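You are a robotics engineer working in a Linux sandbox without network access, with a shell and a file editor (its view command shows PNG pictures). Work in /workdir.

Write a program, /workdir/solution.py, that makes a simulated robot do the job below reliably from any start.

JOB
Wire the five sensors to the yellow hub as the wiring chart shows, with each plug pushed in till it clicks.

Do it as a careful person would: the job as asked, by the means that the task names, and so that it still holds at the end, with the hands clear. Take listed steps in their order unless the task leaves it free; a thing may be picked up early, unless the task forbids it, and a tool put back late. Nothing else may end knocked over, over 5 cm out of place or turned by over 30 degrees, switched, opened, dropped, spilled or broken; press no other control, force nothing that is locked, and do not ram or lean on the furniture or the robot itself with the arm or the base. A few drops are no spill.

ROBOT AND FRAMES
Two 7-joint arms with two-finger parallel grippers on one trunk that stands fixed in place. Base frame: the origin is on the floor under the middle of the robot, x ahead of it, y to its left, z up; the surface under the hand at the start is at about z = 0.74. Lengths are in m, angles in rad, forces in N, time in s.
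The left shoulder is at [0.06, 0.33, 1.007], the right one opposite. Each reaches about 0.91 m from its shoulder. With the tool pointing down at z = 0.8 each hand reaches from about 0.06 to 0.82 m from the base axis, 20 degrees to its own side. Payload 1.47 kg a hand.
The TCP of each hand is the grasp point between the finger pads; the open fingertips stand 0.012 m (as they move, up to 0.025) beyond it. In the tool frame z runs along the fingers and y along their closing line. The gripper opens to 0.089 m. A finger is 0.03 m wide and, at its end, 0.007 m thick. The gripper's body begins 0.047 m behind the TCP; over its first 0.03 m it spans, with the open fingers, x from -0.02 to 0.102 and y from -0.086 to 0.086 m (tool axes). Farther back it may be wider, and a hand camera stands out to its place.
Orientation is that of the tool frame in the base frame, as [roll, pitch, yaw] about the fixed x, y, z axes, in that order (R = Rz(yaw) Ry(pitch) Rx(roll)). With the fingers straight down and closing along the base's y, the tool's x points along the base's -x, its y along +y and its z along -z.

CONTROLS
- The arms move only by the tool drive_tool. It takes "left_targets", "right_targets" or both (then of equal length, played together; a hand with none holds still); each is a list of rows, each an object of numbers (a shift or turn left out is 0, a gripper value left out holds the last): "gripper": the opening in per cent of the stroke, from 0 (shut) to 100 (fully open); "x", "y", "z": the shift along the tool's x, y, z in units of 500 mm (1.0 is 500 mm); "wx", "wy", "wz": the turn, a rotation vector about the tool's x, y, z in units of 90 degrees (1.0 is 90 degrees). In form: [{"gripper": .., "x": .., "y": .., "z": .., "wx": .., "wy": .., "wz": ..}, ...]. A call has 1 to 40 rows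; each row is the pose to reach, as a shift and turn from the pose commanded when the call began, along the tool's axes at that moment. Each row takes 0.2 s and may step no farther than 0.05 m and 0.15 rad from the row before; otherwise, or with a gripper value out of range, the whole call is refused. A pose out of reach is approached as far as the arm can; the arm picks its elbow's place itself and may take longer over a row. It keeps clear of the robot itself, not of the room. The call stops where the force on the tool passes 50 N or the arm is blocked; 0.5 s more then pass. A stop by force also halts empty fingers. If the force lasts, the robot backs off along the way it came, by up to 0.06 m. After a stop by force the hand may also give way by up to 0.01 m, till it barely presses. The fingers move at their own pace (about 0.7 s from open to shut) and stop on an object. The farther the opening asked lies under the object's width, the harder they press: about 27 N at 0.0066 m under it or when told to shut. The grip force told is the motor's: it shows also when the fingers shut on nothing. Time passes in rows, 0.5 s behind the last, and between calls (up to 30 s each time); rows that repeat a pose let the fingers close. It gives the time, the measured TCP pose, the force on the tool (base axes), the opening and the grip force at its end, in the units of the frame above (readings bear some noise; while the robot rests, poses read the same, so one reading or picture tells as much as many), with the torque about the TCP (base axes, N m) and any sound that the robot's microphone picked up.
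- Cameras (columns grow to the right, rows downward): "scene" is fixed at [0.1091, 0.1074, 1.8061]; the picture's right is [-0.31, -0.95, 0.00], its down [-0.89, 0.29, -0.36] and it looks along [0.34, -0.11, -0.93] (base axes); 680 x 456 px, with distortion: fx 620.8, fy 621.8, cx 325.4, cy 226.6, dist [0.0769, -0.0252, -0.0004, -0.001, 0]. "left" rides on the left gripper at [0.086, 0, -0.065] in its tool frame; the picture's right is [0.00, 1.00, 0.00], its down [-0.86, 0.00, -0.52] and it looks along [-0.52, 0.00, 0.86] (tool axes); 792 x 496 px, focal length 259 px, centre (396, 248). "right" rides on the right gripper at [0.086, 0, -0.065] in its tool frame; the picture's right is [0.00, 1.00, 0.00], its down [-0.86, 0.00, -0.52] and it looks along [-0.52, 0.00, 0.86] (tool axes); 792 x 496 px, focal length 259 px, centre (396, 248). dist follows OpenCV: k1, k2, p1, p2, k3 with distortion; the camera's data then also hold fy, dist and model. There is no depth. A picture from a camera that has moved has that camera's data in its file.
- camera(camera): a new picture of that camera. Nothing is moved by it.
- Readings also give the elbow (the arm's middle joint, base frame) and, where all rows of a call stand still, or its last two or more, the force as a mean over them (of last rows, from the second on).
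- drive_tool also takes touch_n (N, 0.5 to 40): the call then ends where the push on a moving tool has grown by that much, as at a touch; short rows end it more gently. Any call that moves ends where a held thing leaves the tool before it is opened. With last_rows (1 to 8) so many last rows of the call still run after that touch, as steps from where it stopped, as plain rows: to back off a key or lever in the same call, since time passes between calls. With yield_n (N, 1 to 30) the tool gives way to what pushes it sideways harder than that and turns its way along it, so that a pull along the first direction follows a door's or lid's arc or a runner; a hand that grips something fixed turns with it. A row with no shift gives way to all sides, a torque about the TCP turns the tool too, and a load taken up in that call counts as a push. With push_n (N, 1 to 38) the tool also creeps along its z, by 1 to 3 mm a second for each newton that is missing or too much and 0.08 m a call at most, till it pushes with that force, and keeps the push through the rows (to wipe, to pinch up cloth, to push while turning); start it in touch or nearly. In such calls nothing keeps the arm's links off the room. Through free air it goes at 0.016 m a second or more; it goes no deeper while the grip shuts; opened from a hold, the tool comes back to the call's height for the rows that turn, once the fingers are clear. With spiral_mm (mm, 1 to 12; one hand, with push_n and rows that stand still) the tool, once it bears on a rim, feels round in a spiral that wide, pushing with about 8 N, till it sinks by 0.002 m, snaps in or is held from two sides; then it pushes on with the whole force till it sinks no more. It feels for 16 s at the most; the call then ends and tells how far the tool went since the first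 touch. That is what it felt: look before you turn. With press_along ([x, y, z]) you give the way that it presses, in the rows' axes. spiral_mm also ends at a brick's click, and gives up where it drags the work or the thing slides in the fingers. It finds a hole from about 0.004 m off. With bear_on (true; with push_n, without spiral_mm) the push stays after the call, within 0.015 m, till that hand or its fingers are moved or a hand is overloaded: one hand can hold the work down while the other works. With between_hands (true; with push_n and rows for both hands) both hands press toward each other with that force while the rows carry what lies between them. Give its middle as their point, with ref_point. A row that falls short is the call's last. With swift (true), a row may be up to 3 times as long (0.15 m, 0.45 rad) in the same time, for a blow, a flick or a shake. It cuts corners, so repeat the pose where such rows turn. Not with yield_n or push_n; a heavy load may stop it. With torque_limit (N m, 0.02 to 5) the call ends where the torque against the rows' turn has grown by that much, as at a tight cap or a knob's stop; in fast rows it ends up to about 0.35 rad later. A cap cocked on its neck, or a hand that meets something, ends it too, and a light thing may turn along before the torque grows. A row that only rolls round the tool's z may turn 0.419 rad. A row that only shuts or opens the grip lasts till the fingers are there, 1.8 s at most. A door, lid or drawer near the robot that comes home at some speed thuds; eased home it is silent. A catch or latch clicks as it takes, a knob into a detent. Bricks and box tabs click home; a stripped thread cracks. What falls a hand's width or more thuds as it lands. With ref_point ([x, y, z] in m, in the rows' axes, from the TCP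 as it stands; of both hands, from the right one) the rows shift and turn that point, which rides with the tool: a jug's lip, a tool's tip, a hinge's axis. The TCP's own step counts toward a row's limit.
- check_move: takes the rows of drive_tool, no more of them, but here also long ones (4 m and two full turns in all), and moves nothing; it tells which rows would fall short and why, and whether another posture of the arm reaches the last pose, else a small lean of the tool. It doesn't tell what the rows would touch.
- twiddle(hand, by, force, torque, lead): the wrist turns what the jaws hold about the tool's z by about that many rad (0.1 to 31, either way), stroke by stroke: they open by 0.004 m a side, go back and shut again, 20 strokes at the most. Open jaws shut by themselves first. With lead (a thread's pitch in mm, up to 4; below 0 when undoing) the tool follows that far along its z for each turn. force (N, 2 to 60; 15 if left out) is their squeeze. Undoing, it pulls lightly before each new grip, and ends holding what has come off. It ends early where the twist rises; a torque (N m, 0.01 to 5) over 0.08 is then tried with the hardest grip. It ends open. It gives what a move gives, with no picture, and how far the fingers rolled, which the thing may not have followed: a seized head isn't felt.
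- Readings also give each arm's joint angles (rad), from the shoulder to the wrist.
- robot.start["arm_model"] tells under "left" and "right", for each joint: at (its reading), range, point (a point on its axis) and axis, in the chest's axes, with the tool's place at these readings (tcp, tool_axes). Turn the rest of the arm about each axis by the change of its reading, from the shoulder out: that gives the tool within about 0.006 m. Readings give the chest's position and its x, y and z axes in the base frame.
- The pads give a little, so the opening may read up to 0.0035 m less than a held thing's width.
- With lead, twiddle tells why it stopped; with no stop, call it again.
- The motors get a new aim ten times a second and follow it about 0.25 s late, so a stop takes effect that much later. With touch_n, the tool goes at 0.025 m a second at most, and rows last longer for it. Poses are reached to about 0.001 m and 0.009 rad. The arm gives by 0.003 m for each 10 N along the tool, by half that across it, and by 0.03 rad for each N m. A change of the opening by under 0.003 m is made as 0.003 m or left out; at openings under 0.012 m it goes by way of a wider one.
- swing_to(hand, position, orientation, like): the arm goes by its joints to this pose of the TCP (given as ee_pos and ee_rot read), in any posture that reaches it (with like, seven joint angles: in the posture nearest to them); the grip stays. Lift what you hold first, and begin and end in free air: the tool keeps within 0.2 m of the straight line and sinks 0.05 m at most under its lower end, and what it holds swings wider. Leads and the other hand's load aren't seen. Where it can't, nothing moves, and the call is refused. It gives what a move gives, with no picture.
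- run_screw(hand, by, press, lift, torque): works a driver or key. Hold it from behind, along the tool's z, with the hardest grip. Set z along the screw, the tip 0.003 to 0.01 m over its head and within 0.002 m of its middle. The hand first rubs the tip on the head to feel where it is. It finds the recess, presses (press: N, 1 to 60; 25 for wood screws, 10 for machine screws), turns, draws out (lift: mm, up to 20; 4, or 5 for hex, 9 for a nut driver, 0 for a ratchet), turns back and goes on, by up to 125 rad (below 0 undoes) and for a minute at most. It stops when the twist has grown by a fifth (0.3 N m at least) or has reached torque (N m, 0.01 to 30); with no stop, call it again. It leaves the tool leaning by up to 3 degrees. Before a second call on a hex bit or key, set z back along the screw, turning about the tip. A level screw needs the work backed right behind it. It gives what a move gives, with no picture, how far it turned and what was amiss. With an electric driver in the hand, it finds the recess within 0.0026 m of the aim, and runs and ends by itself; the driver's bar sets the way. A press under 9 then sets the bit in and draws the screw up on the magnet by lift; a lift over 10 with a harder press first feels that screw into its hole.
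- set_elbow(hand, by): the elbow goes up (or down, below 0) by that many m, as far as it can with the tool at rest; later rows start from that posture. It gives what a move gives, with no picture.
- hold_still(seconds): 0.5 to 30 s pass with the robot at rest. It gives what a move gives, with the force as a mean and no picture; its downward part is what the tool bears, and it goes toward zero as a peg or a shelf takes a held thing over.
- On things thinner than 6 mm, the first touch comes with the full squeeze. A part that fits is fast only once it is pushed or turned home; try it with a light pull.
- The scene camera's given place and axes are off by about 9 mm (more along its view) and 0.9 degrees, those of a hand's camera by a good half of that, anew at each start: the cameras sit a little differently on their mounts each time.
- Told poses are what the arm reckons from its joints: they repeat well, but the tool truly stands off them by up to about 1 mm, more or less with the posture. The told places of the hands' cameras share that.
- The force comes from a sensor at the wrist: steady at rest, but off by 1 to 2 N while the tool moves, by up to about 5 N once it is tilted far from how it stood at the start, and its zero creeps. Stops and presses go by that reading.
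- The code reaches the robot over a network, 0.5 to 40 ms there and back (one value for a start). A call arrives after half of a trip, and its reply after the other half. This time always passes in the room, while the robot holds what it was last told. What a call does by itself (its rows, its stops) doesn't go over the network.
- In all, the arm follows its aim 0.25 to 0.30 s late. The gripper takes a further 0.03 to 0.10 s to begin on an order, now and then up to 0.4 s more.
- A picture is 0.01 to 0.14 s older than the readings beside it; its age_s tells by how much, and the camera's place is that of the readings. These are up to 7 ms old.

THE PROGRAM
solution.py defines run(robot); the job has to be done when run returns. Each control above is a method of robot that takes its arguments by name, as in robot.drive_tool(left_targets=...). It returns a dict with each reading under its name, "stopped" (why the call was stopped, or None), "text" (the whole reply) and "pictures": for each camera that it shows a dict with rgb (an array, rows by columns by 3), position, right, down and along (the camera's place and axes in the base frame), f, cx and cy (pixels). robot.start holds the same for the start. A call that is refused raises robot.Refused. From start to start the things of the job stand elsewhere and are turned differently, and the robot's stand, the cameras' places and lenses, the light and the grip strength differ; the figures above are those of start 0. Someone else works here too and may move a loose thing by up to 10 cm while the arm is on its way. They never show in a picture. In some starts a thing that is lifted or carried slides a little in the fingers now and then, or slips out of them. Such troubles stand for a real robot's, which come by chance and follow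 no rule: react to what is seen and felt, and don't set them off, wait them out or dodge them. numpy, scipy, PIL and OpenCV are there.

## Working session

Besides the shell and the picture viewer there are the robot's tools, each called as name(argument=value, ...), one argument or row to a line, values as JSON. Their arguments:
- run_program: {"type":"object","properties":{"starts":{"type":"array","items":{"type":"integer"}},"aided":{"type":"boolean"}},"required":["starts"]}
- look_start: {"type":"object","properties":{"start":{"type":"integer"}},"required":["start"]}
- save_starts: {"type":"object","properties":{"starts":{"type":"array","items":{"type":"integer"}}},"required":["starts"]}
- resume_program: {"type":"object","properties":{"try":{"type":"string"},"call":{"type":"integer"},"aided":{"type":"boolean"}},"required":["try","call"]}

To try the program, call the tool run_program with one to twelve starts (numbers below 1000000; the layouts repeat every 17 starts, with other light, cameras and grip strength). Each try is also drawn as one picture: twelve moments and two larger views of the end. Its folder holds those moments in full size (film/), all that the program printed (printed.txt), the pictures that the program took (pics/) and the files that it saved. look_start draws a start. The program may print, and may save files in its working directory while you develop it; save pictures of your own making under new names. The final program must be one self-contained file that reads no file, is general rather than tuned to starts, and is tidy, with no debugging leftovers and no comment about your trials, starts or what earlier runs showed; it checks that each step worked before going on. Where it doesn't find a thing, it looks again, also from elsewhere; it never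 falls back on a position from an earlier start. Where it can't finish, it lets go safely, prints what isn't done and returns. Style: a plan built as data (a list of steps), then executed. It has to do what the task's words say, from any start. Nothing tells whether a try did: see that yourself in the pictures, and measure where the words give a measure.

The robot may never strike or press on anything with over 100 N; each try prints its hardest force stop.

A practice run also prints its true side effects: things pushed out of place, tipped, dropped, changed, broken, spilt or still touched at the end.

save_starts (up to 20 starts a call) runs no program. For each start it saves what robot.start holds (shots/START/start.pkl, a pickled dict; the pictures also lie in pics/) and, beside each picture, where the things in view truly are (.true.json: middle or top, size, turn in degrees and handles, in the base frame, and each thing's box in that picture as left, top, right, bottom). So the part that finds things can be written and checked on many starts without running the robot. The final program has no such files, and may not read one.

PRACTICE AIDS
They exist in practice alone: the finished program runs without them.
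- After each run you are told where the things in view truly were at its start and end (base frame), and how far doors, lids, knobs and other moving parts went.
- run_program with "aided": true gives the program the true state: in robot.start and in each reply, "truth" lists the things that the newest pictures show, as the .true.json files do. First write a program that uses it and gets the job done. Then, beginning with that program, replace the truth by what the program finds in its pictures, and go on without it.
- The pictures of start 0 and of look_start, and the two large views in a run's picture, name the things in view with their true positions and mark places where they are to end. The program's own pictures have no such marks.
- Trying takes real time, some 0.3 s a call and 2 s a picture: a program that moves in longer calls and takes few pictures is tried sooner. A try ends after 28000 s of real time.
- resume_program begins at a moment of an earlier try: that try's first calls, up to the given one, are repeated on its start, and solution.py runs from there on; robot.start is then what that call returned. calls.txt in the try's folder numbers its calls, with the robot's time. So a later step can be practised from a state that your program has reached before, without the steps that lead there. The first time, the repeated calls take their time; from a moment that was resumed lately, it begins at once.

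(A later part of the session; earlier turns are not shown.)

```bash
cd /workdir/dev; ls src; cp -r src /workdir/tmp/src_022; wc -l src/*; cat build.sh; cat src/a_base.py src/b_arm.py src/c_world.py
```

```text
a_base.py
b_arm.py
c_world.py
d1_view.py
d2_board.py
d3_chart.py
d4_plugs.py
e_plan.py
f1_cell.py
f2_survey.py
f3_wiring.py
g_run.py
z_e1.py
z_e2.py
z_e3.py
z_head.py
z_sur.py
z_t1.py
  113 src/a_base.py
  166 src/b_arm.py
  130 src/c_world.py
   91 src/d1_view.py
  119 src/d2_board.py
   79 src/d3_chart.py
  183 src/d4_plugs.py
  237 src/e_plan.py
  102 src/f1_cell.py
   89 src/f2_survey.py
  340 src/f3_wiring.py
   68 src/g_run.py
   48 src/z_e1.py
   23 src/z_e2.py
   17 src/z_e3.py
   89 src/z_head.py
   17 src/z_sur.py
   15 src/z_t1.py
 1926 total
#!/bin/bash
# usage: build.sh tail.py  -> /workdir/solution.py
cd /workdir/dev/src; cat [a-g]*_*.py "$@" > /workdir/solution.py; python3 -m py_compile /workdir/solution.py && wc -l /workdir/solution.py; rm -rf /workdir/__pycache__
"""Wire five sensors to the yellow hub as the wiring chart shows.

Every hand pose used here keeps the closing line level, so it is given by a place, a heading (where
the hand camera stands, seen from the fingers) and a lean (fingers toward the camera's side if > 0).
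"""
import re
from collections import Counter
from contextlib import suppress
from dataclasses import dataclass, field, replace
from functools import cached_property, partial

import cv2
import numpy as np
from scipy.ndimage import gaussian_filter1d, map_coordinates
from scipy.optimize import least_squares, linear_sum_assignment
from scipy.spatial import KDTree
from scipy.spatial.transform import Rotation

UP = np.array([0.0, 0.0, 1.0])
TABLE = 0.74
HEADINGS = np.radians(np.arange(0.0, 360.0, 10.0))

# The plug, measured from its tip.
PLUG_RADIUS = 0.0075
NUT = (0.011, 0.023)
OUTLINE = np.array([(4, 4.5), (9, 4.5), (17, 7.5), (23, 7.5), (29, 7.5), (35, 7.5), (41, 7.5), (50, 3)]) / 1000  # as balls
SEATED_DEPTH = 0.011

# The board in its own frame: the origin lies under the middle port, x points away from the robot.
ROW = np.arange(2.0, -3.0, -1.0)
SOCKETS = np.array([(-0.1097, 0.068 * k, 0.788) for k in ROW] + [(0.0, 0.05 * k, 0.7835) for k in ROW])
LABELS = np.array([(-0.1685, 0.068 * k, 0.7487) for k in ROW] + [(-0.0228, 0.05 * k, 0.7746) for k in ROW])
LABEL_HALVES = [(0.009, 0.0265)] * 5 + [(0.009, 0.0095)] * 5
PLATE = (-0.194, 0.035, -0.18, 0.18, 0.7485)
HUB = (-0.038, 0.016, -0.133, 0.133, 0.775)
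TABLE_EDGE = -0.263
SENSORS = [(-0.146, -0.095, y - 0.016, y + 0.016, 0.781) for y in SOCKETS[:5, 1]]

# The hand in its tool frame.
STROKE = 0.089
FINGER_END = 0.0253
FINGER_HALF = 0.015


class Trouble(Exception):
    """A move or a check did not work out."""


class OutOfReach(Trouble):
    """A plug cannot be found or got at."""


def unit(v):
    v = np.asarray(v, float)
    return v / np.linalg.norm(v, axis=-1, keepdims=True)


def turn(vector):
    return Rotation.from_rotvec(vector).as_matrix()


def wrap(angle):
    return (angle + np.pi) % (2 * np.pi) - np.pi


def level(heading):
    """The level unit vector of a heading."""
    return np.stack([np.cos(heading), np.sin(heading), np.zeros_like(heading)], -1)


def bearing(v):
    return np.arctan2(v[..., 1], v[..., 0])


def frame(heading, lean):
    """The tool's axes as columns."""
    heading, lean = np.broadcast_arrays(np.asarray(heading, float), np.asarray(lean, float))
    ahead, s, c = level(heading), np.sin(lean)[..., None], np.cos(lean)[..., None]
    x, z = c * ahead + s * UP, s * ahead - c * UP
    return np.stack([x, np.cross(z, x), z], -1)


def angles(axes):
    """Heading and lean of the tool's axes."""
    return wrap(bearing(axes[..., 1]) + np.pi / 2), np.arctan2(axes[..., 2, 0], -axes[..., 2, 2])


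def apply(axes, v):
    return np.einsum("...ij,...j->...i", axes, v)


def grid(*ranges):
    return np.stack(np.meshgrid(*ranges, indexing="ij"), -1).reshape(-1, len(ranges))


def spread(low, high, step):
    return np.linspace(low, high, int(np.ceil((high - low) / step)) + 1)


def climb(score, start, steps, halvings=4):
    """Pattern search: the parameters near start with the best score, and that score."""
    best, steps = np.array(start, float), np.array(steps, float)
    moves = grid(*[[0, -1, 1] if step else [0] for step in steps])
    for _ in range(60):
        scores = score(best + moves * steps)
        best += moves[scores.argmax()] * steps
        if scores.argmax() == 0:
            steps, halvings = steps / 2, halvings - 1
            if halvings < 0:
                break
    return best, scores.max()


# ---------------------------------------------------------------- arms

class Chain:
    """Kinematics of one arm, for many postures at once."""

    REST = np.array([0.5, 0.3, -0.3, 1.7, 0.0, 1.3, 0.0])
    STIFFNESS = np.array([0.3, 0.1, 0.6, 0.0, 0.3, 0.05, 0.0])
    MARGIN_LOW = np.array([0.4, 0.4, 0.4, 1.05, 0.4, 0.4, 0.35])
    MARGIN_HIGH = np.array([0.4, 0.4, 0.4, 0.4, 0.4, 0.4, 0.35])

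    def __init__(self, start, side):
        model, self.sign = start["arm_model"][side], 1 if side == "left" else -1
        chest, origin = np.array(start["chest axes"], float).T, np.array(start["chest position"], float)
        self.at = np.array(model["at"])
        self.low, self.high = np.array(model["range"]).T
        self.points = np.array(model["point"]) @ chest.T + origin
        self.axes = unit(np.array(model["axis"]) @ chest.T)
        self.tcp = chest @ model["tcp"] + origin
        self.tool = Rotation.from_matrix(chest @ np.array(model["tool_axes"]).T).as_matrix()
        self.skew = np.array([np.cross(np.eye(3), axis) for axis in self.axes])

    def forward(self, q):
        """Tool place, tool axes, joint places and joint axes."""
        d = np.atleast_2d(q) - self.at
        rot, shift = np.tile(np.eye(3), (len(d), 1, 1)), np.zeros((len(d), 3))
        points, axes = np.empty((2, len(d), 7, 3))
        s, c = np.sin(d)[..., None, None], 1 - np.cos(d)[..., None, None]
        for i, skew in enumerate(self.skew):
            points[:, i], axes[:, i] = rot @ self.points[i] + shift, rot @ self.axes[i]
            rot = rot @ (np.eye(3) + s[:, i] * skew + c[:, i] * (skew @ skew))
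            shift = points[:, i] - rot @ self.points[i]
        return rot @ self.tcp + shift, rot @ self.tool, points, axes

    def excess(self, q):
        return q - np.clip(q, self.low + self.MARGIN_LOW, self.high - self.MARGIN_HIGH)

    def solve(self, places, axes, seeds, rounds=32):
        """Postures that reach the poses, and their strain (infinite where a pose is out of reach)."""
        q = np.array(np.broadcast_to(seeds, (len(places), 7)), float)
        for k in range(rounds):
            tcp, tool, points, hinges = self.forward(q)
            twist = Rotation.from_matrix(axes @ tool.transpose(0, 2, 1)).as_rotvec()
            miss = np.hstack([places - tcp, 0.2 * twist])
            columns = np.concatenate([np.cross(hinges, tcp[:, None] - points), 0.2 * hinges], 2)
            jacobian = columns.transpose(0, 2, 1)
            pull = (0.4 * self.STIFFNESS * (self.REST - q) - self.excess(q)) * (k < rounds - 6)
            rest = (miss - apply(jacobian, pull))[..., None]
            step = pull + (columns @ np.linalg.solve(jacobian @ columns + 2e-4 * np.eye(6), rest))[..., 0]
            step *= np.minimum(1, 0.4 / (np.abs(step).max(1, keepdims=True) + 1e-9))
            q = np.clip(q + step, self.low + 0.08, self.high - 0.08)
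        strain = (self.STIFFNESS * (q - self.REST) ** 2 + 12 * self.excess(q) ** 2).sum(1)
        return q, np.where(np.linalg.norm(miss, axis=1) < 0.001, strain, np.inf)

    def within_reach(self, places, axes, seeds):
        """The places, drawn toward the shoulder as far as it takes to keep the elbow bent, and their postures."""
        for _ in range(12):
            q = self.solve(places, axes, seeds)[0]
            stretched = q[:, 3:4] < 0.8
            if not stretched.any():
                break
            places = places + 0.012 * stretched * unit((self.points[1] - places) * [1, 1, 0])
        return places, q

    def postures(self, places, axes):
        """Two postures a pose, one for each way round that the wrist may roll: index, posture, strain."""
        index = np.repeat(np.arange(len(places)), 2)
        seeds = np.tile(self.REST, (len(index), 1))
        seeds[:, 6] = np.tile([-2.2, 2.2], len(places))
        q, strain = self.solve(places[index], axes[index], seeds)
        keep = np.isfinite(strain)
        keep[1::2] &= ~keep[::2] | (np.abs(q[1::2] - q[::2]).max(1) > 0.5)
        return index[keep], q[keep], strain[keep]

    def heading(self, q):
        """The tool's heading in each posture, counted on through the whole turns of the wrist."""
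        roll = self.sign * np.atleast_2d(q)[:, 6]
        return roll + wrap(angles(self.forward(q)[1])[0] - roll)


class Arm:
    """One arm with its gripper."""

    def __init__(self, robot, side, readings, sounds):
        self.robot, self.side, self.readings, self.sounds = robot, side, readings, sounds
        self.chain = Chain(robot.start, side)
        self.sign = self.chain.sign
        self.mount = np.zeros(6)
        self.cast = table_cast(View(robot.start["pictures"][side]))

    def read(self, name):
        return np.array(self.readings[f"{self.side}_{name}"], float)

    @property
    def place(self):
        return self.read("ee_pos")

    @property
    def axes(self):
        return Rotation.from_euler("xyz", self.read("ee_rot")).as_matrix()

    @property
    def joints(self):
        return self.read("joint angles")

    def call(self, control, **arguments):
        try:
            reply = getattr(self.robot, control)(**arguments)
        except self.robot.Refused as refusal:
            raise Trouble(f"{control} was refused: {refusal}") from None
        self.readings.update(reply)
        self.sounds.update(re.findall(r"\w+", str(reply.get("heard") or "")))
        return reply

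    def send(self, rows, **options):
        return self.call("drive_tool", **{f"{self.side}_targets": rows}, **options)

    def drive(self, *poses, step=0.04, swivel=0.13, opening=None, **options):
        """Go through (place, axes) poses in straight lines. Returns why it stopped early, or None."""
        path, place, axes = [], self.place, self.axes
        for goal, goal_axes in poses:
            twist = Rotation.from_matrix(axes.T @ goal_axes).as_rotvec()
            count = int(max(np.linalg.norm(goal - place) / step, np.linalg.norm(twist) / swivel)) + 1
            path += [(place + (goal - place) * t, axes @ turn(twist * t)) for t in np.arange(1, count + 1) / count]
            place, axes = goal, goal_axes
        for first in range(0, len(path), 40):
            origin, inverse = self.place, self.axes.T
            rows = []
            for place, axes in path[first:first + 40]:
                twist = Rotation.from_matrix(inverse @ axes).as_rotvec()
                values = np.r_[inverse @ (place - origin) / 0.5, twist / (np.pi / 2)]
                rows.append(dict(zip(("x", "y", "z", "wx", "wy", "wz"), values.tolist())))
            if opening is not None:
                rows[0]["gripper"] = 100 * opening / STROKE
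            stopped = self.send(rows, **options)["stopped"]
            if stopped:
                return stopped
        return None

    def go(self, *poses, **options):
        """Like drive, but the last pose has to be reached."""
        stopped = self.drive(*poses, **options)
        if np.linalg.norm(self.place - poses[-1][0]) > 0.006:
            raise Trouble(f"the {self.side} hand fell short ({stopped})")

    def shift(self, *offsets, **options):
        return self.drive(*[(self.place + offset, self.axes) for offset in offsets], **options)

    def swing(self, q):
        (place,), (axes,), _, _ = self.chain.forward(q)
        self.call("swing_to", hand=self.side, position=place.tolist(), like=q.tolist(),
                  orientation=Rotation.from_matrix(axes).as_euler("xyz").tolist())
        if np.linalg.norm(self.place - place) > 0.015:
            raise Trouble(f"the {self.side} arm did not finish its swing")

    def grip(self, opening):
        self.send([{"gripper": 100 * opening / STROKE}])

    @property
    def holds_something(self):
        return self.read("width") > 0.001 and self.read("gripper_force") > 0.7

    @property
    def holds_plug(self):
        return self.holds_something and 0.011 < self.read("width") < 0.0175


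# ---------------------------------------------------------------- the things

@dataclass(eq=False)
class Plug:
    """Where a plug's tip is and which way it points."""
    tip: np.ndarray
    way: np.ndarray
    hue: float = 0.0
    match: float = 1.0

    def at(self, s):
        return self.tip - np.asarray(s)[..., None] * self.way

    @property
    def middle(self):
        return self.at(0.028)

    @property
    def flat(self):
        return abs(self.way[2]) + abs(self.tip[2] - TABLE - PLUG_RADIUS) < 1e-6

    def __getitem__(self, index):
        return Plug(self.tip[index], self.way[index], self.hue)

    def move_to(self, other):
        self.tip, self.way = other.tip, other.way

    def balls(self):
        return np.column_stack([self.at(OUTLINE[:, 0]), OUTLINE[:, 1]])

    def gaps(self, points, length=0.05):
        """How far each point lies from the axis between the tip and the given length, seen from above."""
        way, offsets = self.way[..., None, :2], points[:, :2] - self.tip[..., None, :2]
        along = np.clip((offsets * way).sum(-1, keepdims=True), -length, 0)
        return np.linalg.norm(offsets - along * way, axis=-1)


@dataclass(eq=False)
class Lead:
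    """A lead: its loose plugs and the spots of table that it covers as last seen, and the sockets that it is in."""
    hue: float
    loose: list
    spots: np.ndarray = field(default_factory=lambda: np.zeros((0, 3)))
    sockets: list = field(default_factory=list)
    failures: int = 0


def socket_name(index):
    return f"sensor {index + 1} from the left" if index < 5 else f"port {index - 4}"


@dataclass
class Board:
    x: float
    y: float
    yaw: float

    def world(self, points):
        return np.asarray(points) @ turn(self.yaw * UP).T + [self.x, self.y, 0]

    def local(self, points):
        return (np.asarray(points) - [self.x, self.y, 0]) @ turn(self.yaw * UP)

    def socket(self, index):
        return self.world(SOCKETS[index])

    def seated(self, index):
        return Plug(self.socket(index) - SEATED_DEPTH * UP, -UP)

    def balls(self):
        """The board's top faces and sockets as rows of x, y, z and radius."""
        tops = [grid(spread(x0, x1, 0.016), spread(y0, y1, 0.016), [z]) for x0, x1, y0, y1, z in [PLATE, HUB] + SENSORS]
        tops = np.vstack(tops)
        return np.vstack([np.column_stack([self.world(tops), np.zeros(len(tops))]),
                          np.column_stack([self.world(SOCKETS - 0.006 * UP), np.full(10, 0.007)])])

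    def gap(self, points):
        """How far points lie from the plate, seen from above."""
        xy = self.local(points)[..., :2]
        return np.linalg.norm(xy - np.clip(xy, PLATE[0:4:2], PLATE[1:4:2]), axis=-1)

    def floor(self, points):
        """The height of the plate or the table under the points."""
        return np.where(self.gap(points) > 0, TABLE, PLATE[4])


def hand_boxes(opening):
    """The hand as boxes (low and high corners) in the half y > 0 of its tool frame."""
    h = opening / 2
    return np.array([
        [(-FINGER_HALF, h, 0.012), (FINGER_HALF, h + 0.0075, FINGER_END)],
        [(-FINGER_HALF, h, 0.0), (FINGER_HALF, h + 0.009, 0.012)],
        [(-FINGER_HALF, h, -0.02), (FINGER_HALF, h + 0.017, 0.0)],
        [(-0.018, -1, -0.035), (0.018, h + 0.032, -0.02)],
        [(-0.022, -1, -0.08), (0.022, 0.055 + 0.7 * h, -0.035)],
        [(-0.038, -1, -0.15), (0.038, 0.055, -0.08)],
        [(-0.060, -1, -0.14), (0.0, 0.03, -0.095)],
        [(0.070, -1, -0.082), (0.102, 0.02, -0.049)],
        [(0.030, -1, -0.125), (0.092, 0.015, -0.075)],
        [(-0.048, -1, -0.29), (0.048, 0.055, -0.15)]])


def clearance(places, axes, opening, balls, reach=0.06):
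    """The gap, up to reach, between the hand at each pose and the nearest ball, or between its body and the table."""
    boxes = hand_boxes(opening).astype(np.float32)
    sinks = np.minimum(*(axes[:, None, 2, ::2] * boxes[3:, corner, ::2] for corner in (0, 1))).sum(2).min(1)
    gaps = np.minimum(reach, places[:, 2] + sinks - TABLE)
    for i, (place, tool) in enumerate(zip(places, axes)):
        local = ((balls[:, :3] - place) @ tool).astype(np.float32)
        local[:, 1] = np.abs(local[:, 1])
        near = (local - reach - balls[:, 3:] < [0.102, 0.09, FINGER_END]).all(1) & (local[:, 0] + reach + balls[:, 3] > -0.06)
        if near.any():
            local = local[near, None]
            distance = np.linalg.norm(local - np.clip(local, boxes[:, 0], boxes[:, 1]), axis=2).min(1)
            gaps[i] = min(gaps[i], (distance - balls[near, 3]).min())
    return gaps


def arm_clearance(chain, q, balls):
    """The gap between forearm and wrist in each posture and the table or the nearest of the balls."""
    points = chain.forward(q)[2]
    along = np.linspace(0, 1, 6)[:, None]
    bones = points[:, None, 3] * (1 - along) + points[:, None, 5] * along
    gaps = bones[..., 2].min(1) - TABLE
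    high = balls[balls[:, 2] > TABLE + 0.06, :3]
    if len(high):
        gaps = np.minimum(gaps, np.linalg.norm(bones[:, :, None] - high, axis=3).min((1, 2)))
    return gaps - 0.065
```

```bash
cd /workdir/dev; cat src/e_plan.py src/f1_cell.py src/f2_survey.py
```

```text
# ---------------------------------------------------------------- choosing poses

SLANT = np.radians(60)  # of the fingers toward the plug's tip, in the grasp that can plug it in
OPENING = 0.025
LIGHT = 2 * PLUG_RADIUS - 0.00075  # closed to this, the pads carry a plug but let it turn and slide under a push
CAMERA = np.array([0.086, 0.0, -0.065])
SIGHT = unit([-0.216, 0.0, 0.976])  # through the middle of the rows that the fingers leave free
HEEL = np.array([-FINGER_HALF, 0.0, FINGER_END])  # the fingers' lowest corner in a slanted grasp


@dataclass(frozen=True)
class Grasp:
    """A way to take a plug: by its body or, where the fingers have no room beside that, by its nose or cable.
    Flipped puts the camera at the cable's end; aside moves the fingers off centre."""
    slant: float = SLANT
    flipped: bool = False
    part: str = "body"
    aside: float = 0.0

    @property
    def opening(self):
        return dict(body=OPENING, nose=0.017, cable=0.015)[self.part]

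    @property
    def kind(self):
        return self.flipped, self.part

    @property
    def cost(self):
        if self.part == "body":
            return 1 + 3 * self.flipped + 0.2 * self.slant + 200 * abs(self.aside)
        return 6 + self.flipped - self.slant + 200 * abs(self.aside)

    def pose(self, plug, depth=None):
        """The hand's pose, with the fingers' lowest corner depth under the plug's axis."""
        sign, heading, rise = -1 if self.flipped else 1, bearing(plug.way), np.arcsin(plug.way[..., 2])
        along, usual = dict(body=(0.031 - 0.004 * self.slant / SLANT, np.interp(self.slant, [0, 0.4], [0.002, 0.004])),
                            nose=(0.0105 - 0.011 * np.tan(self.slant), 0.004),
                            cable=(0.083 - 0.022 * self.slant, 0.006))[self.part]
        corner = plug.at(along) + apply(frame(heading, rise), [0, self.aside, depth or usual])
        axes = frame(heading + np.pi * self.flipped, sign * (self.slant + rise))
        return corner - apply(axes, HEEL * [sign, 1, 1]), axes


GRASPS = [Grasp(np.radians(slant), flipped, part, aside)
          for part, slants, play in (("body", (0, 20, 40, 55), 0.0033), ("nose", (10, 25), 0.0025), ("cable", (15, 35, 55), 0.003))
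          for slant in slants for flipped in (False, True) for aside in (0, -play, play)]


def in_tool(plug, place, axes):
    """The plug in tool axes, once the fingers have centred it."""
    return Plug((plug.tip - place) @ axes * [1, 0, 1], unit(plug.way @ axes * [1, 0, 1]))


def seat_pose(held, tip, heading):
    """The pose that stands a held plug upright with its tip at the given place."""
    axes = frame(heading, np.arctan2(held.way[2], held.way[0]) - np.pi / 2)
    return tip - apply(axes, held.tip), axes


FLAT_PLUG = Plug(np.zeros(3), level(0.0))
USUAL_HOLD = in_tool(FLAT_PLUG, *Grasp().pose(FLAT_PLUG, PLUG_RADIUS))


def overhang(held):
    """How far a held plug's tip stands out beyond the fingers' heel."""
    return (held.tip - HEEL) @ held.way


def crowding(gaps, least, ample):
    """A cost that grows as gaps shrink below ample, and is infinite below least."""
    return np.where(gaps < least, np.inf, np.clip((ample - gaps) / (ample - least), 0, None) ** 2)


@dataclass
class Choices:
    """Postures with their costs, and which of the poses asked for each one reaches."""
    index: np.ndarray
    q: np.ndarray
    cost: np.ndarray

    def __len__(self):
        return len(self.cost)

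    def __iter__(self):
        return zip(self.index, self.q, self.cost)


def choices(arm, places, axes, costs, balls):
    usable = np.flatnonzero(np.isfinite(costs))
    if not len(usable):
        return Choices(usable, np.zeros((0, 7)), np.zeros(0))
    index, q, strain = arm.chain.postures(places[usable], axes[usable])
    cost = costs[usable[index]] + strain + crowding(arm_clearance(arm.chain, q, balls), 0.005, 0.04)
    keep = np.isfinite(cost) & (strain < 2.5)
    return Choices(usable[index[keep]], q[keep], cost[keep])


def effort(a, b, free_roll=4.0):
    """The cost of going from each of the postures a to each of the postures b; long rolls would wind up a cable."""
    roll = np.abs(a[:, None, 6] - b[:, 6])
    return 0.25 * roll + 2 * np.maximum(roll - free_roll, 0) + 0.1 * np.abs(a[:, None, :6] - b[:, :6]).sum(2)


def viewpoints(arm, target, distance, heading, lean, balls, freedom):
    """Postures from which the arm's camera sees a target, the cheaper the nearer to the given heading and lean."""
    headings, leans = grid(HEADINGS[::2] + heading, np.radians([0, -10, -20, -30, 10]) + lean).T
    axes = frame(headings, leans)
    places = target - apply(axes, CAMERA + distance * SIGHT)
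    costs = (wrap(headings - heading) / freedom) ** 2 + ((leans - lean) / 0.4) ** 2
    near = costs < 4
    costs[near] += crowding(clearance(places[near], axes[near], STROKE, balls), 0.025, 0.05)
    return choices(arm, places, axes, np.where(near, costs, np.inf), balls)


def seatings(arm, top, held, source, balls):
    """Postures that push a held plug home, the cheaper the more the hand keeps out of a cable coming from source."""
    places, axes = seat_pose(held, top - SEATED_DEPTH * UP, HEADINGS)
    costs = 2 * crowding(clearance(places, axes, OPENING, balls), 0.002, 0.015)
    return choices(arm, places + 0.03 * UP, axes, costs + 0.5 * (1 + np.cos(HEADINGS - bearing(source - top))), balls)


def onward_costs(arm, q, plugs, seats, top, anchors):
    """The cost of going from each posture q, holding its plug, to each seating. Where the lead's other end is
    fast at an anchor, the cable must not get wound round the fingers, or they would pull the plug out again."""
    costs = effort(q, seats.q) + seats.cost
    for anchor in anchors:
        before, after = bearing(anchor - plugs.middle), bearing(anchor - top)
        cable = wrap(before - bearing(-plugs.way)) + wrap(after - before) + arm.chain.heading(q)
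        costs += 3 * np.maximum(np.abs(cable[:, None] - arm.chain.heading(seats.q)) - 2.2, 0) ** 2
    return costs


def slanted_grasps(arm, plugs, costs, balls):
    """Slanted grasps of any of the plugs."""
    places, axes = Grasp().pose(plugs)
    return choices(arm, places, axes, costs + crowding(clearance(places, axes, OPENING, balls), 0.002, 0.01), balls)


def flat_plugs(middles, headings):
    way = level(headings)
    return Plug(middles * [1, 1, 0] + (TABLE + PLUG_RADIUS) * UP + 0.028 * way, way)


def stages(board, lead, plug, litter):
    """Ways for the plug to lie on the table beside the board, with the costs of bringing it there. A lead that
    is in no socket swings round as a whole, so it is turned less and kept farther from the table's edge."""
    nearest, turning = (-0.16, 0.4) if lead.sockets else (-0.12, 0.8)
    cells = grid(spread(nearest, 0.16, 0.04), np.outer([1, -1], spread(0.23, 0.44, 0.03)).ravel(), HEADINGS[::2])
    poses = cells[:, None] + grid([-0.013, 0, 0.013], [-0.01, 0, 0.01], [0])
    laid = flat_plugs(board.world(poses * [1, 1, 0]), poses[..., 2])
    turns = wrap(poses[..., 2] - bearing(plug.way))
    costs = 4 * np.linalg.norm(laid.middle - plug.middle, axis=-1) + turning * np.abs(turns)
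    if not lead.sockets:
        rest = level(board.yaw - turns) @ (lead.spots[::8] - plug.middle).T
        costs += 25 * np.maximum(TABLE_EDGE + 0.05 - poses[..., 0] - rest.min(-1, initial=0), 0)
    costs += crowding(np.minimum(board.gap(laid.tip), board.gap(laid.at(0.08))), 0.015, 0.04)
    if len(litter):
        spots = KDTree(litter[:, :2])
        gaps = [spots.query(laid.at(s)[..., :2])[0] - room for s, room in ((0.01, 0.011), (0.03, 0.018), (0.05, 0.018))]
        costs += np.minimum(2 * crowding(np.min(gaps, 0), 0, 0.015), 4)
    for socket in lead.sockets:
        costs += crowding(0.34 - np.linalg.norm((laid.at(0.1) - board.socket(socket))[..., :2], axis=-1), 0, 0.08)
    best = np.arange(len(cells)), costs.argmin(1)
    keep = np.argsort(costs[best])[:600]
    return laid[best][keep], costs[best][keep]


def overturned(plug, stage, loose):
    """A stage turned farther where the plug is to be let go, since its cable springs back."""
    heading = bearing(stage.way)
    return flat_plugs(stage.middle, heading + loose * np.clip(2 * wrap(heading - bearing(plug.way)), -0.7, 0.7))


@dataclass
class Route:
    """How a plug gets into the slanted grasp: at once, or by way of a stage where it is laid down."""
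    cost: float
    arm: Arm
    plug: Plug
    q: np.ndarray
    grasp: Grasp = Grasp()
    stage: Plug = None
    stage_q: np.ndarray = None
    lets_go: bool = False

    def resembles(self, other):
        if (self.arm, self.grasp.kind, self.stage is None) != (other.arm, other.grasp.kind, other.stage is None):
            return False
        return np.linalg.norm((self.stage or self.plug).at(0.06) - (other.stage or other.plug).at(0.06)) < 0.03


def picks(arm, plug, balls):
    """The arm's cheapest grasps of a plug, two of each kind, with posture and cost."""
    places, axes = map(np.array, zip(*[grasp.pose(plug) for grasp in GRASPS]))
    costs, best = [], {}
    for grasp, place, tool in zip(GRASPS, places, axes):
        gaps = clearance(place + np.outer([0, 0.004], UP), np.array([tool] * 2), grasp.opening, balls)
        full, shallow = 2 * crowding(gaps, -0.001, 0.005)
        costs.append(grasp.cost + min(full, shallow + 1.5 + 3 * grasp.slant))
    found = choices(arm, places, axes, np.array(costs), balls)
    for k in np.argsort(found.cost):
        best.setdefault(GRASPS[found.index[k]].kind, []).append((GRASPS[found.index[k]], found.q[k], found.cost[k]))
    return [pick for ranked in best.values() for pick in ranked[:2]]


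def routes(arms, board, lead, plug, socket, balls, litter):
    """The best routes of each kind for bringing a plug to a socket."""
    laid, lay_costs = stages(board, lead, plug, litter)
    starts = [(arm, *pick) for arm in arms for pick in picks(arm, plug, balls)]
    top, anchors = board.socket(socket), board.socket(lead.sockets)

    def takings(arm, seats, plugs, costs):
        found = slanted_grasps(arm, plugs, costs + (0 if len(seats) else np.inf), balls)
        if len(found):
            found.cost += onward_costs(arm, found.q, plugs[found.index], seats, top, anchors).min(1)
        return found

    for taker in arms:
        seats = seatings(taker, top, USUAL_HOLD, plug.at(0.12), balls)
        if plug.flat and plug.gaps(litter).min(initial=1) > 0.021:
            found = takings(taker, seats, plug[None], 0.0)
            yield from (Route(cost, taker, plug, q) for q, cost in zip(found.q, found.cost))
        takes = takings(taker, seats, laid, lay_costs)
        best = np.argsort(takes.cost)[:40]
        for arm, grasp, first, pick_cost in starts if len(takes) else ():
            lets_go = grasp.kind != Grasp().kind or arm is not taker
            stage = overturned(plug, laid[takes.index[best]], lets_go)
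            places, axes = grasp.pose(stage)
            costs = takes.cost[best] + crowding(clearance(places, axes, grasp.opening, balls), 0.002, 0.01)
            lays = choices(arm, places, axes, costs + pick_cost + 3 * (arm is not taker), balls)
            for k, q, cost in zip(lays.index, lays.q, lays.cost + effort(first[None], lays.q, 2.0)[0]):
                if not lets_go:
                    cost += 2 * max(0, abs(q[6] - takes.q[best[k], 6]) - 1.5)
                yield Route(cost, arm, plug, first, grasp, stage[k], q, lets_go)


# ---------------------------------------------------------------- moving about

class Cell:
    """The robot with what it knows of the things."""

    def __init__(self, robot):
        self.robot = robot
        self.readings, self.sounds = dict(robot.start), Counter()
        self.arms = [Arm(robot, side, self.readings, self.sounds) for side in ("left", "right")]
        self.board = None
        self.chart = np.zeros((0, 4))
        self.leads = []

    def obstacles(self, but=None):
        """The things as balls; but is a loose plug, or the socket of a seated one, to leave out."""
        plugs = [plug for lead in self.leads for plug in lead.loose if plug is not but]
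        plugs += [self.board.seated(s) for lead in self.leads for s in lead.sockets if s != but]
        fixed = [self.board.balls()] if self.board else []
        return np.vstack(fixed + [self.chart] + [plug.balls() for plug in plugs])

    def canopy(self, height=0.07, radius=0.04):
        """The obstacles with the room that cables take up over their sockets."""
        arches = [[*(self.board.socket(s) + height * UP), radius] for lead in self.leads for s in lead.sockets]
        return np.vstack([self.obstacles()] + arches)

    def is_parked(self, arm):
        return arm.place[1] * arm.sign > 0.38 and arm.place[2] > 1.0

    def park(self, arm):
        place = np.array([[0.36, 0.42 * arm.sign, 1.08]])
        self.swing_over(arm, arm.chain.solve(place, frame([0.0], 0.0), arm.chain.REST)[0][0])

    def travel(self, arm, q):
        other = self.arms[arm is self.arms[0]]
        if not self.is_parked(other):
            self.park(other)
        self.swing_over(arm, q)

    def swing_over(self, arm, q):
        """Take the empty hand to a posture by the lowest way that is clear: up, across and down."""
        ends, balls, ways = np.array([arm.joints, q]), self.canopy(0.09, 0.08), []
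        places, axes, _, _ = arm.chain.forward(ends)
        for height in (0.87, 0.92, 0.97, 1.02, 1.07, 1.12):
            low = places[:, 2] < height - 0.005
            tops, high = arm.chain.within_reach(np.maximum(places, [-np.inf, -np.inf, height]), axes, ends)
            between = np.linspace(*np.where(low[:, None], high, ends), 20)
            path, tools, _, _ = arm.chain.forward(between[1:-1])
            gap = min(clearance(path, tools, STROKE, balls).min(), path[:, 2].min() - TABLE - 0.06,
                      arm_clearance(arm.chain, between[1:-1], balls).min())
            ways.append((min(gap, 0.025), -height, low, tops[0], between[-1]))
            if gap > 0.025:
                break
        _, _, low, top, above = max(ways, key=lambda way: way[:2])
        if low[0]:
            arm.shift(top - places[0])
        arm.swing(above)
        if low[1]:
            arm.go((places[1], axes[1]))

    def snap(self, arm):
        picture = arm.call("camera", camera=arm.side)["pictures"][arm.side]
        return View(picture, (arm.place, arm.axes), arm.mount, arm.cast)

    def look(self, arms, target, distance, heading, lean=0.0, freedom=0.6):
        """A picture of a target by whichever of the arms gets there most easily, and that arm."""
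        best, balls = (np.inf,), self.canopy()
        for arm in arms:
            found = viewpoints(arm, target, distance, heading, lean, balls, freedom)
            if len(found):
                costs = found.cost + effort(arm.joints[None], found.q)[0] + 3 * max(0, -arm.sign * target[1])
                best = min(best, (costs.min(), arm, found.q[costs.argmin()]), key=lambda option: option[0])
        if np.isinf(best[0]):
            raise Trouble(f"no hand can look at {np.round(target, 2)}")
        _, arm, q = best
        self.travel(arm, q)
        return self.snap(arm), arm

    def look_twice(self, target, distance, heading):
        """Two pictures of a target from places side by side."""
        view, arm = self.look(self.arms, target, distance, heading, freedom=1.2)
        places, axes = arm.place + np.outer([0.12, -0.12], arm.axes[:, 1]), np.array([arm.axes] * 2)
        q, strain = arm.chain.solve(places, axes, arm.joints)
        costs = strain + 2 * crowding(clearance(places, axes, STROKE, self.canopy()), 0.02, 0.05)
        if np.isinf(costs.min()):
            raise Trouble("there is no room for a second view")
        arm.drive((places[costs.argmin()], arm.axes))
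        return [view, self.snap(arm)]

    def carry(self, arm, held, q, goal, height):
        """Bring the held plug to a pose, no lower than height on the way, turning the way that posture q needs."""
        (heading, lean), (last_heading, last_lean) = angles(arm.axes), angles(goal[1])
        yaw = np.diff(arm.chain.heading([arm.joints, q]))[0]
        yaw += wrap(last_heading - heading - yaw)
        start, end = arm.place + arm.axes @ held.middle, goal[0] + goal[1] @ held.middle
        shares = np.linspace(0, 1, int(max(abs(yaw) / 0.3, np.linalg.norm(end - start) / 0.04)) + 3)
        axes = frame(heading + yaw * shares, lean + (last_lean - lean) * shares)
        places = start + (end - start) * shares[:, None] - axes @ held.middle
        places[:, 2] = np.maximum(places[:, 2], height - (axes @ held.tip)[:, 2])
        places, _ = arm.chain.within_reach(places, axes, np.linspace(arm.joints, q, len(places)))
        arm.go(*zip(places, axes), goal)


# ---------------------------------------------------------------- taking stock

class Survey(Cell):
    """The steps that find the things."""

    def __init__(self, robot):
        super().__init__(robot)
        self.chart_view, self.board_views, self.ports = None, [], None

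    def find_board(self, attempt):
        if attempt:
            target = np.array([0.62, 0.2 * (-1) ** attempt, TABLE])
            views = [self.look(self.arms, target, 0.48, np.pi, np.radians(-20))[0]]
        else:
            views = [View(self.robot.start["pictures"][arm.side], neutral=arm.cast) for arm in self.arms]
        self.board = rough_board(views)
        if self.board is None:
            raise Trouble("the yellow hub is not in sight")

    def find_chart(self, attempt):
        target = self.board.world([0.18, (0, 0.08, -0.08)[attempt % 3], 0.87])
        self.chart_view, _ = self.look(self.arms, target, 0.39 + 0.01 * attempt, np.pi + self.board.yaw, np.radians(-45))
        pose = chart_pose(self.chart_view, self.board)
        if pose is None:
            raise Trouble("the chart is not in sight")
        self.chart, self.sheet = chart_balls(pose), pose

    def measure_board(self, attempt):
        """Find the board exactly, and with it how the two hand cameras sit."""
        views = []
        for arm in self.arms:
            arm.grip(STROKE)
            target = self.board.world([-0.09, (0.02 + 0.02 * attempt) * arm.sign, 0.76])
            views.append([self.look([arm], target, distance, np.pi + self.board.yaw + arm.sign * heading, lean)[0]
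                          for distance, heading, lean in ((0.25, 0.17, 0.0), (0.26, 1.3, 0.09), (0.17, 0.52, -0.26))])
        self.board = rough_board([own[0] for own in views]) or self.board
        result = calibrate(views, self.board)
        if result is None:
            raise Trouble("the board's labels do not show clearly")
        self.board, (self.arms[0].mount, self.arms[1].mount) = result
        self.board_views += views[0] + views[1]

    def read_chart(self, attempt):
        if attempt:
            self.find_chart(attempt)
        if attempt > 1:
            self.measure_board(attempt - 1)
        self.ports = chart_ports(self.chart_view, self.sheet, self.board_views, self.board)
        if self.ports is None:
            raise Trouble("the chart does not read clearly")

    def find_leads(self, attempt):
        x, y = ((-0.1, 0.38), (0.0, 0.3), (-0.15, 0.5), (-0.2, 0.28))[attempt % 4]
        for arm in self.arms[::-1]:
            view, _ = self.look([arm], self.board.world([x, y * arm.sign, TABLE]), 0.38, np.pi, freedom=0.4)
            for lead in leads_in(view, self.board):
                own_side = self.board.local(lead.loose[0].tip)[1] * arm.sign > 0
                if own_side and all(abs(wrap(lead.hue - other.hue)) > 0.25 for other in self.leads):
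                    self.leads.append(lead)
        if len(self.leads) < len(self.ports):
            raise Trouble(f"only {len(self.leads)} leads are in sight")

    def rescan(self, target, distance, heading):
        """Look at a place and bring up to date what is known of the leads; returns those of which a loose plug shows."""
        views, seen = self.look_twice(target, distance, heading), []
        for lead in self.leads:
            lead.spots = covered_spots(views, lead.hue, self.board)
            if len(lead.sockets) < 2:
                plugs = plugs_in_space(views, lead.hue, self.board, [self.board.seated(s) for s in lead.sockets])
                if plugs:
                    lead.loose = plugs[:2 - len(lead.sockets)]
                    seen.append(lead)
        return seen

    def find(self, lead):
        """Find a loose plug of the lead: where one was last seen, else all around the board."""
        last = np.mean([plug.at(0.06) for plug in lead.loose], axis=0) * [1, 1, 0] + TABLE * UP
        side = np.sign(self.board.local(last)[1])
        around = [(-0.08, 0.15 * side), (0.08, 0.2 * side), (-0.1, 0.38 * side), (-0.08, -0.15 * side),
                  (0.08, -0.2 * side), (-0.22, 0.2 * side), (-0.1, -0.38 * side)]
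        for target in [last] + [self.board.world([x, y, TABLE]) for x, y in around]:
            try:
                if lead in self.rescan(target, 0.32, np.pi):
                    return
            except Trouble as trouble:
                print(trouble)
        raise OutOfReach("no loose plug of the lead is in sight")
```

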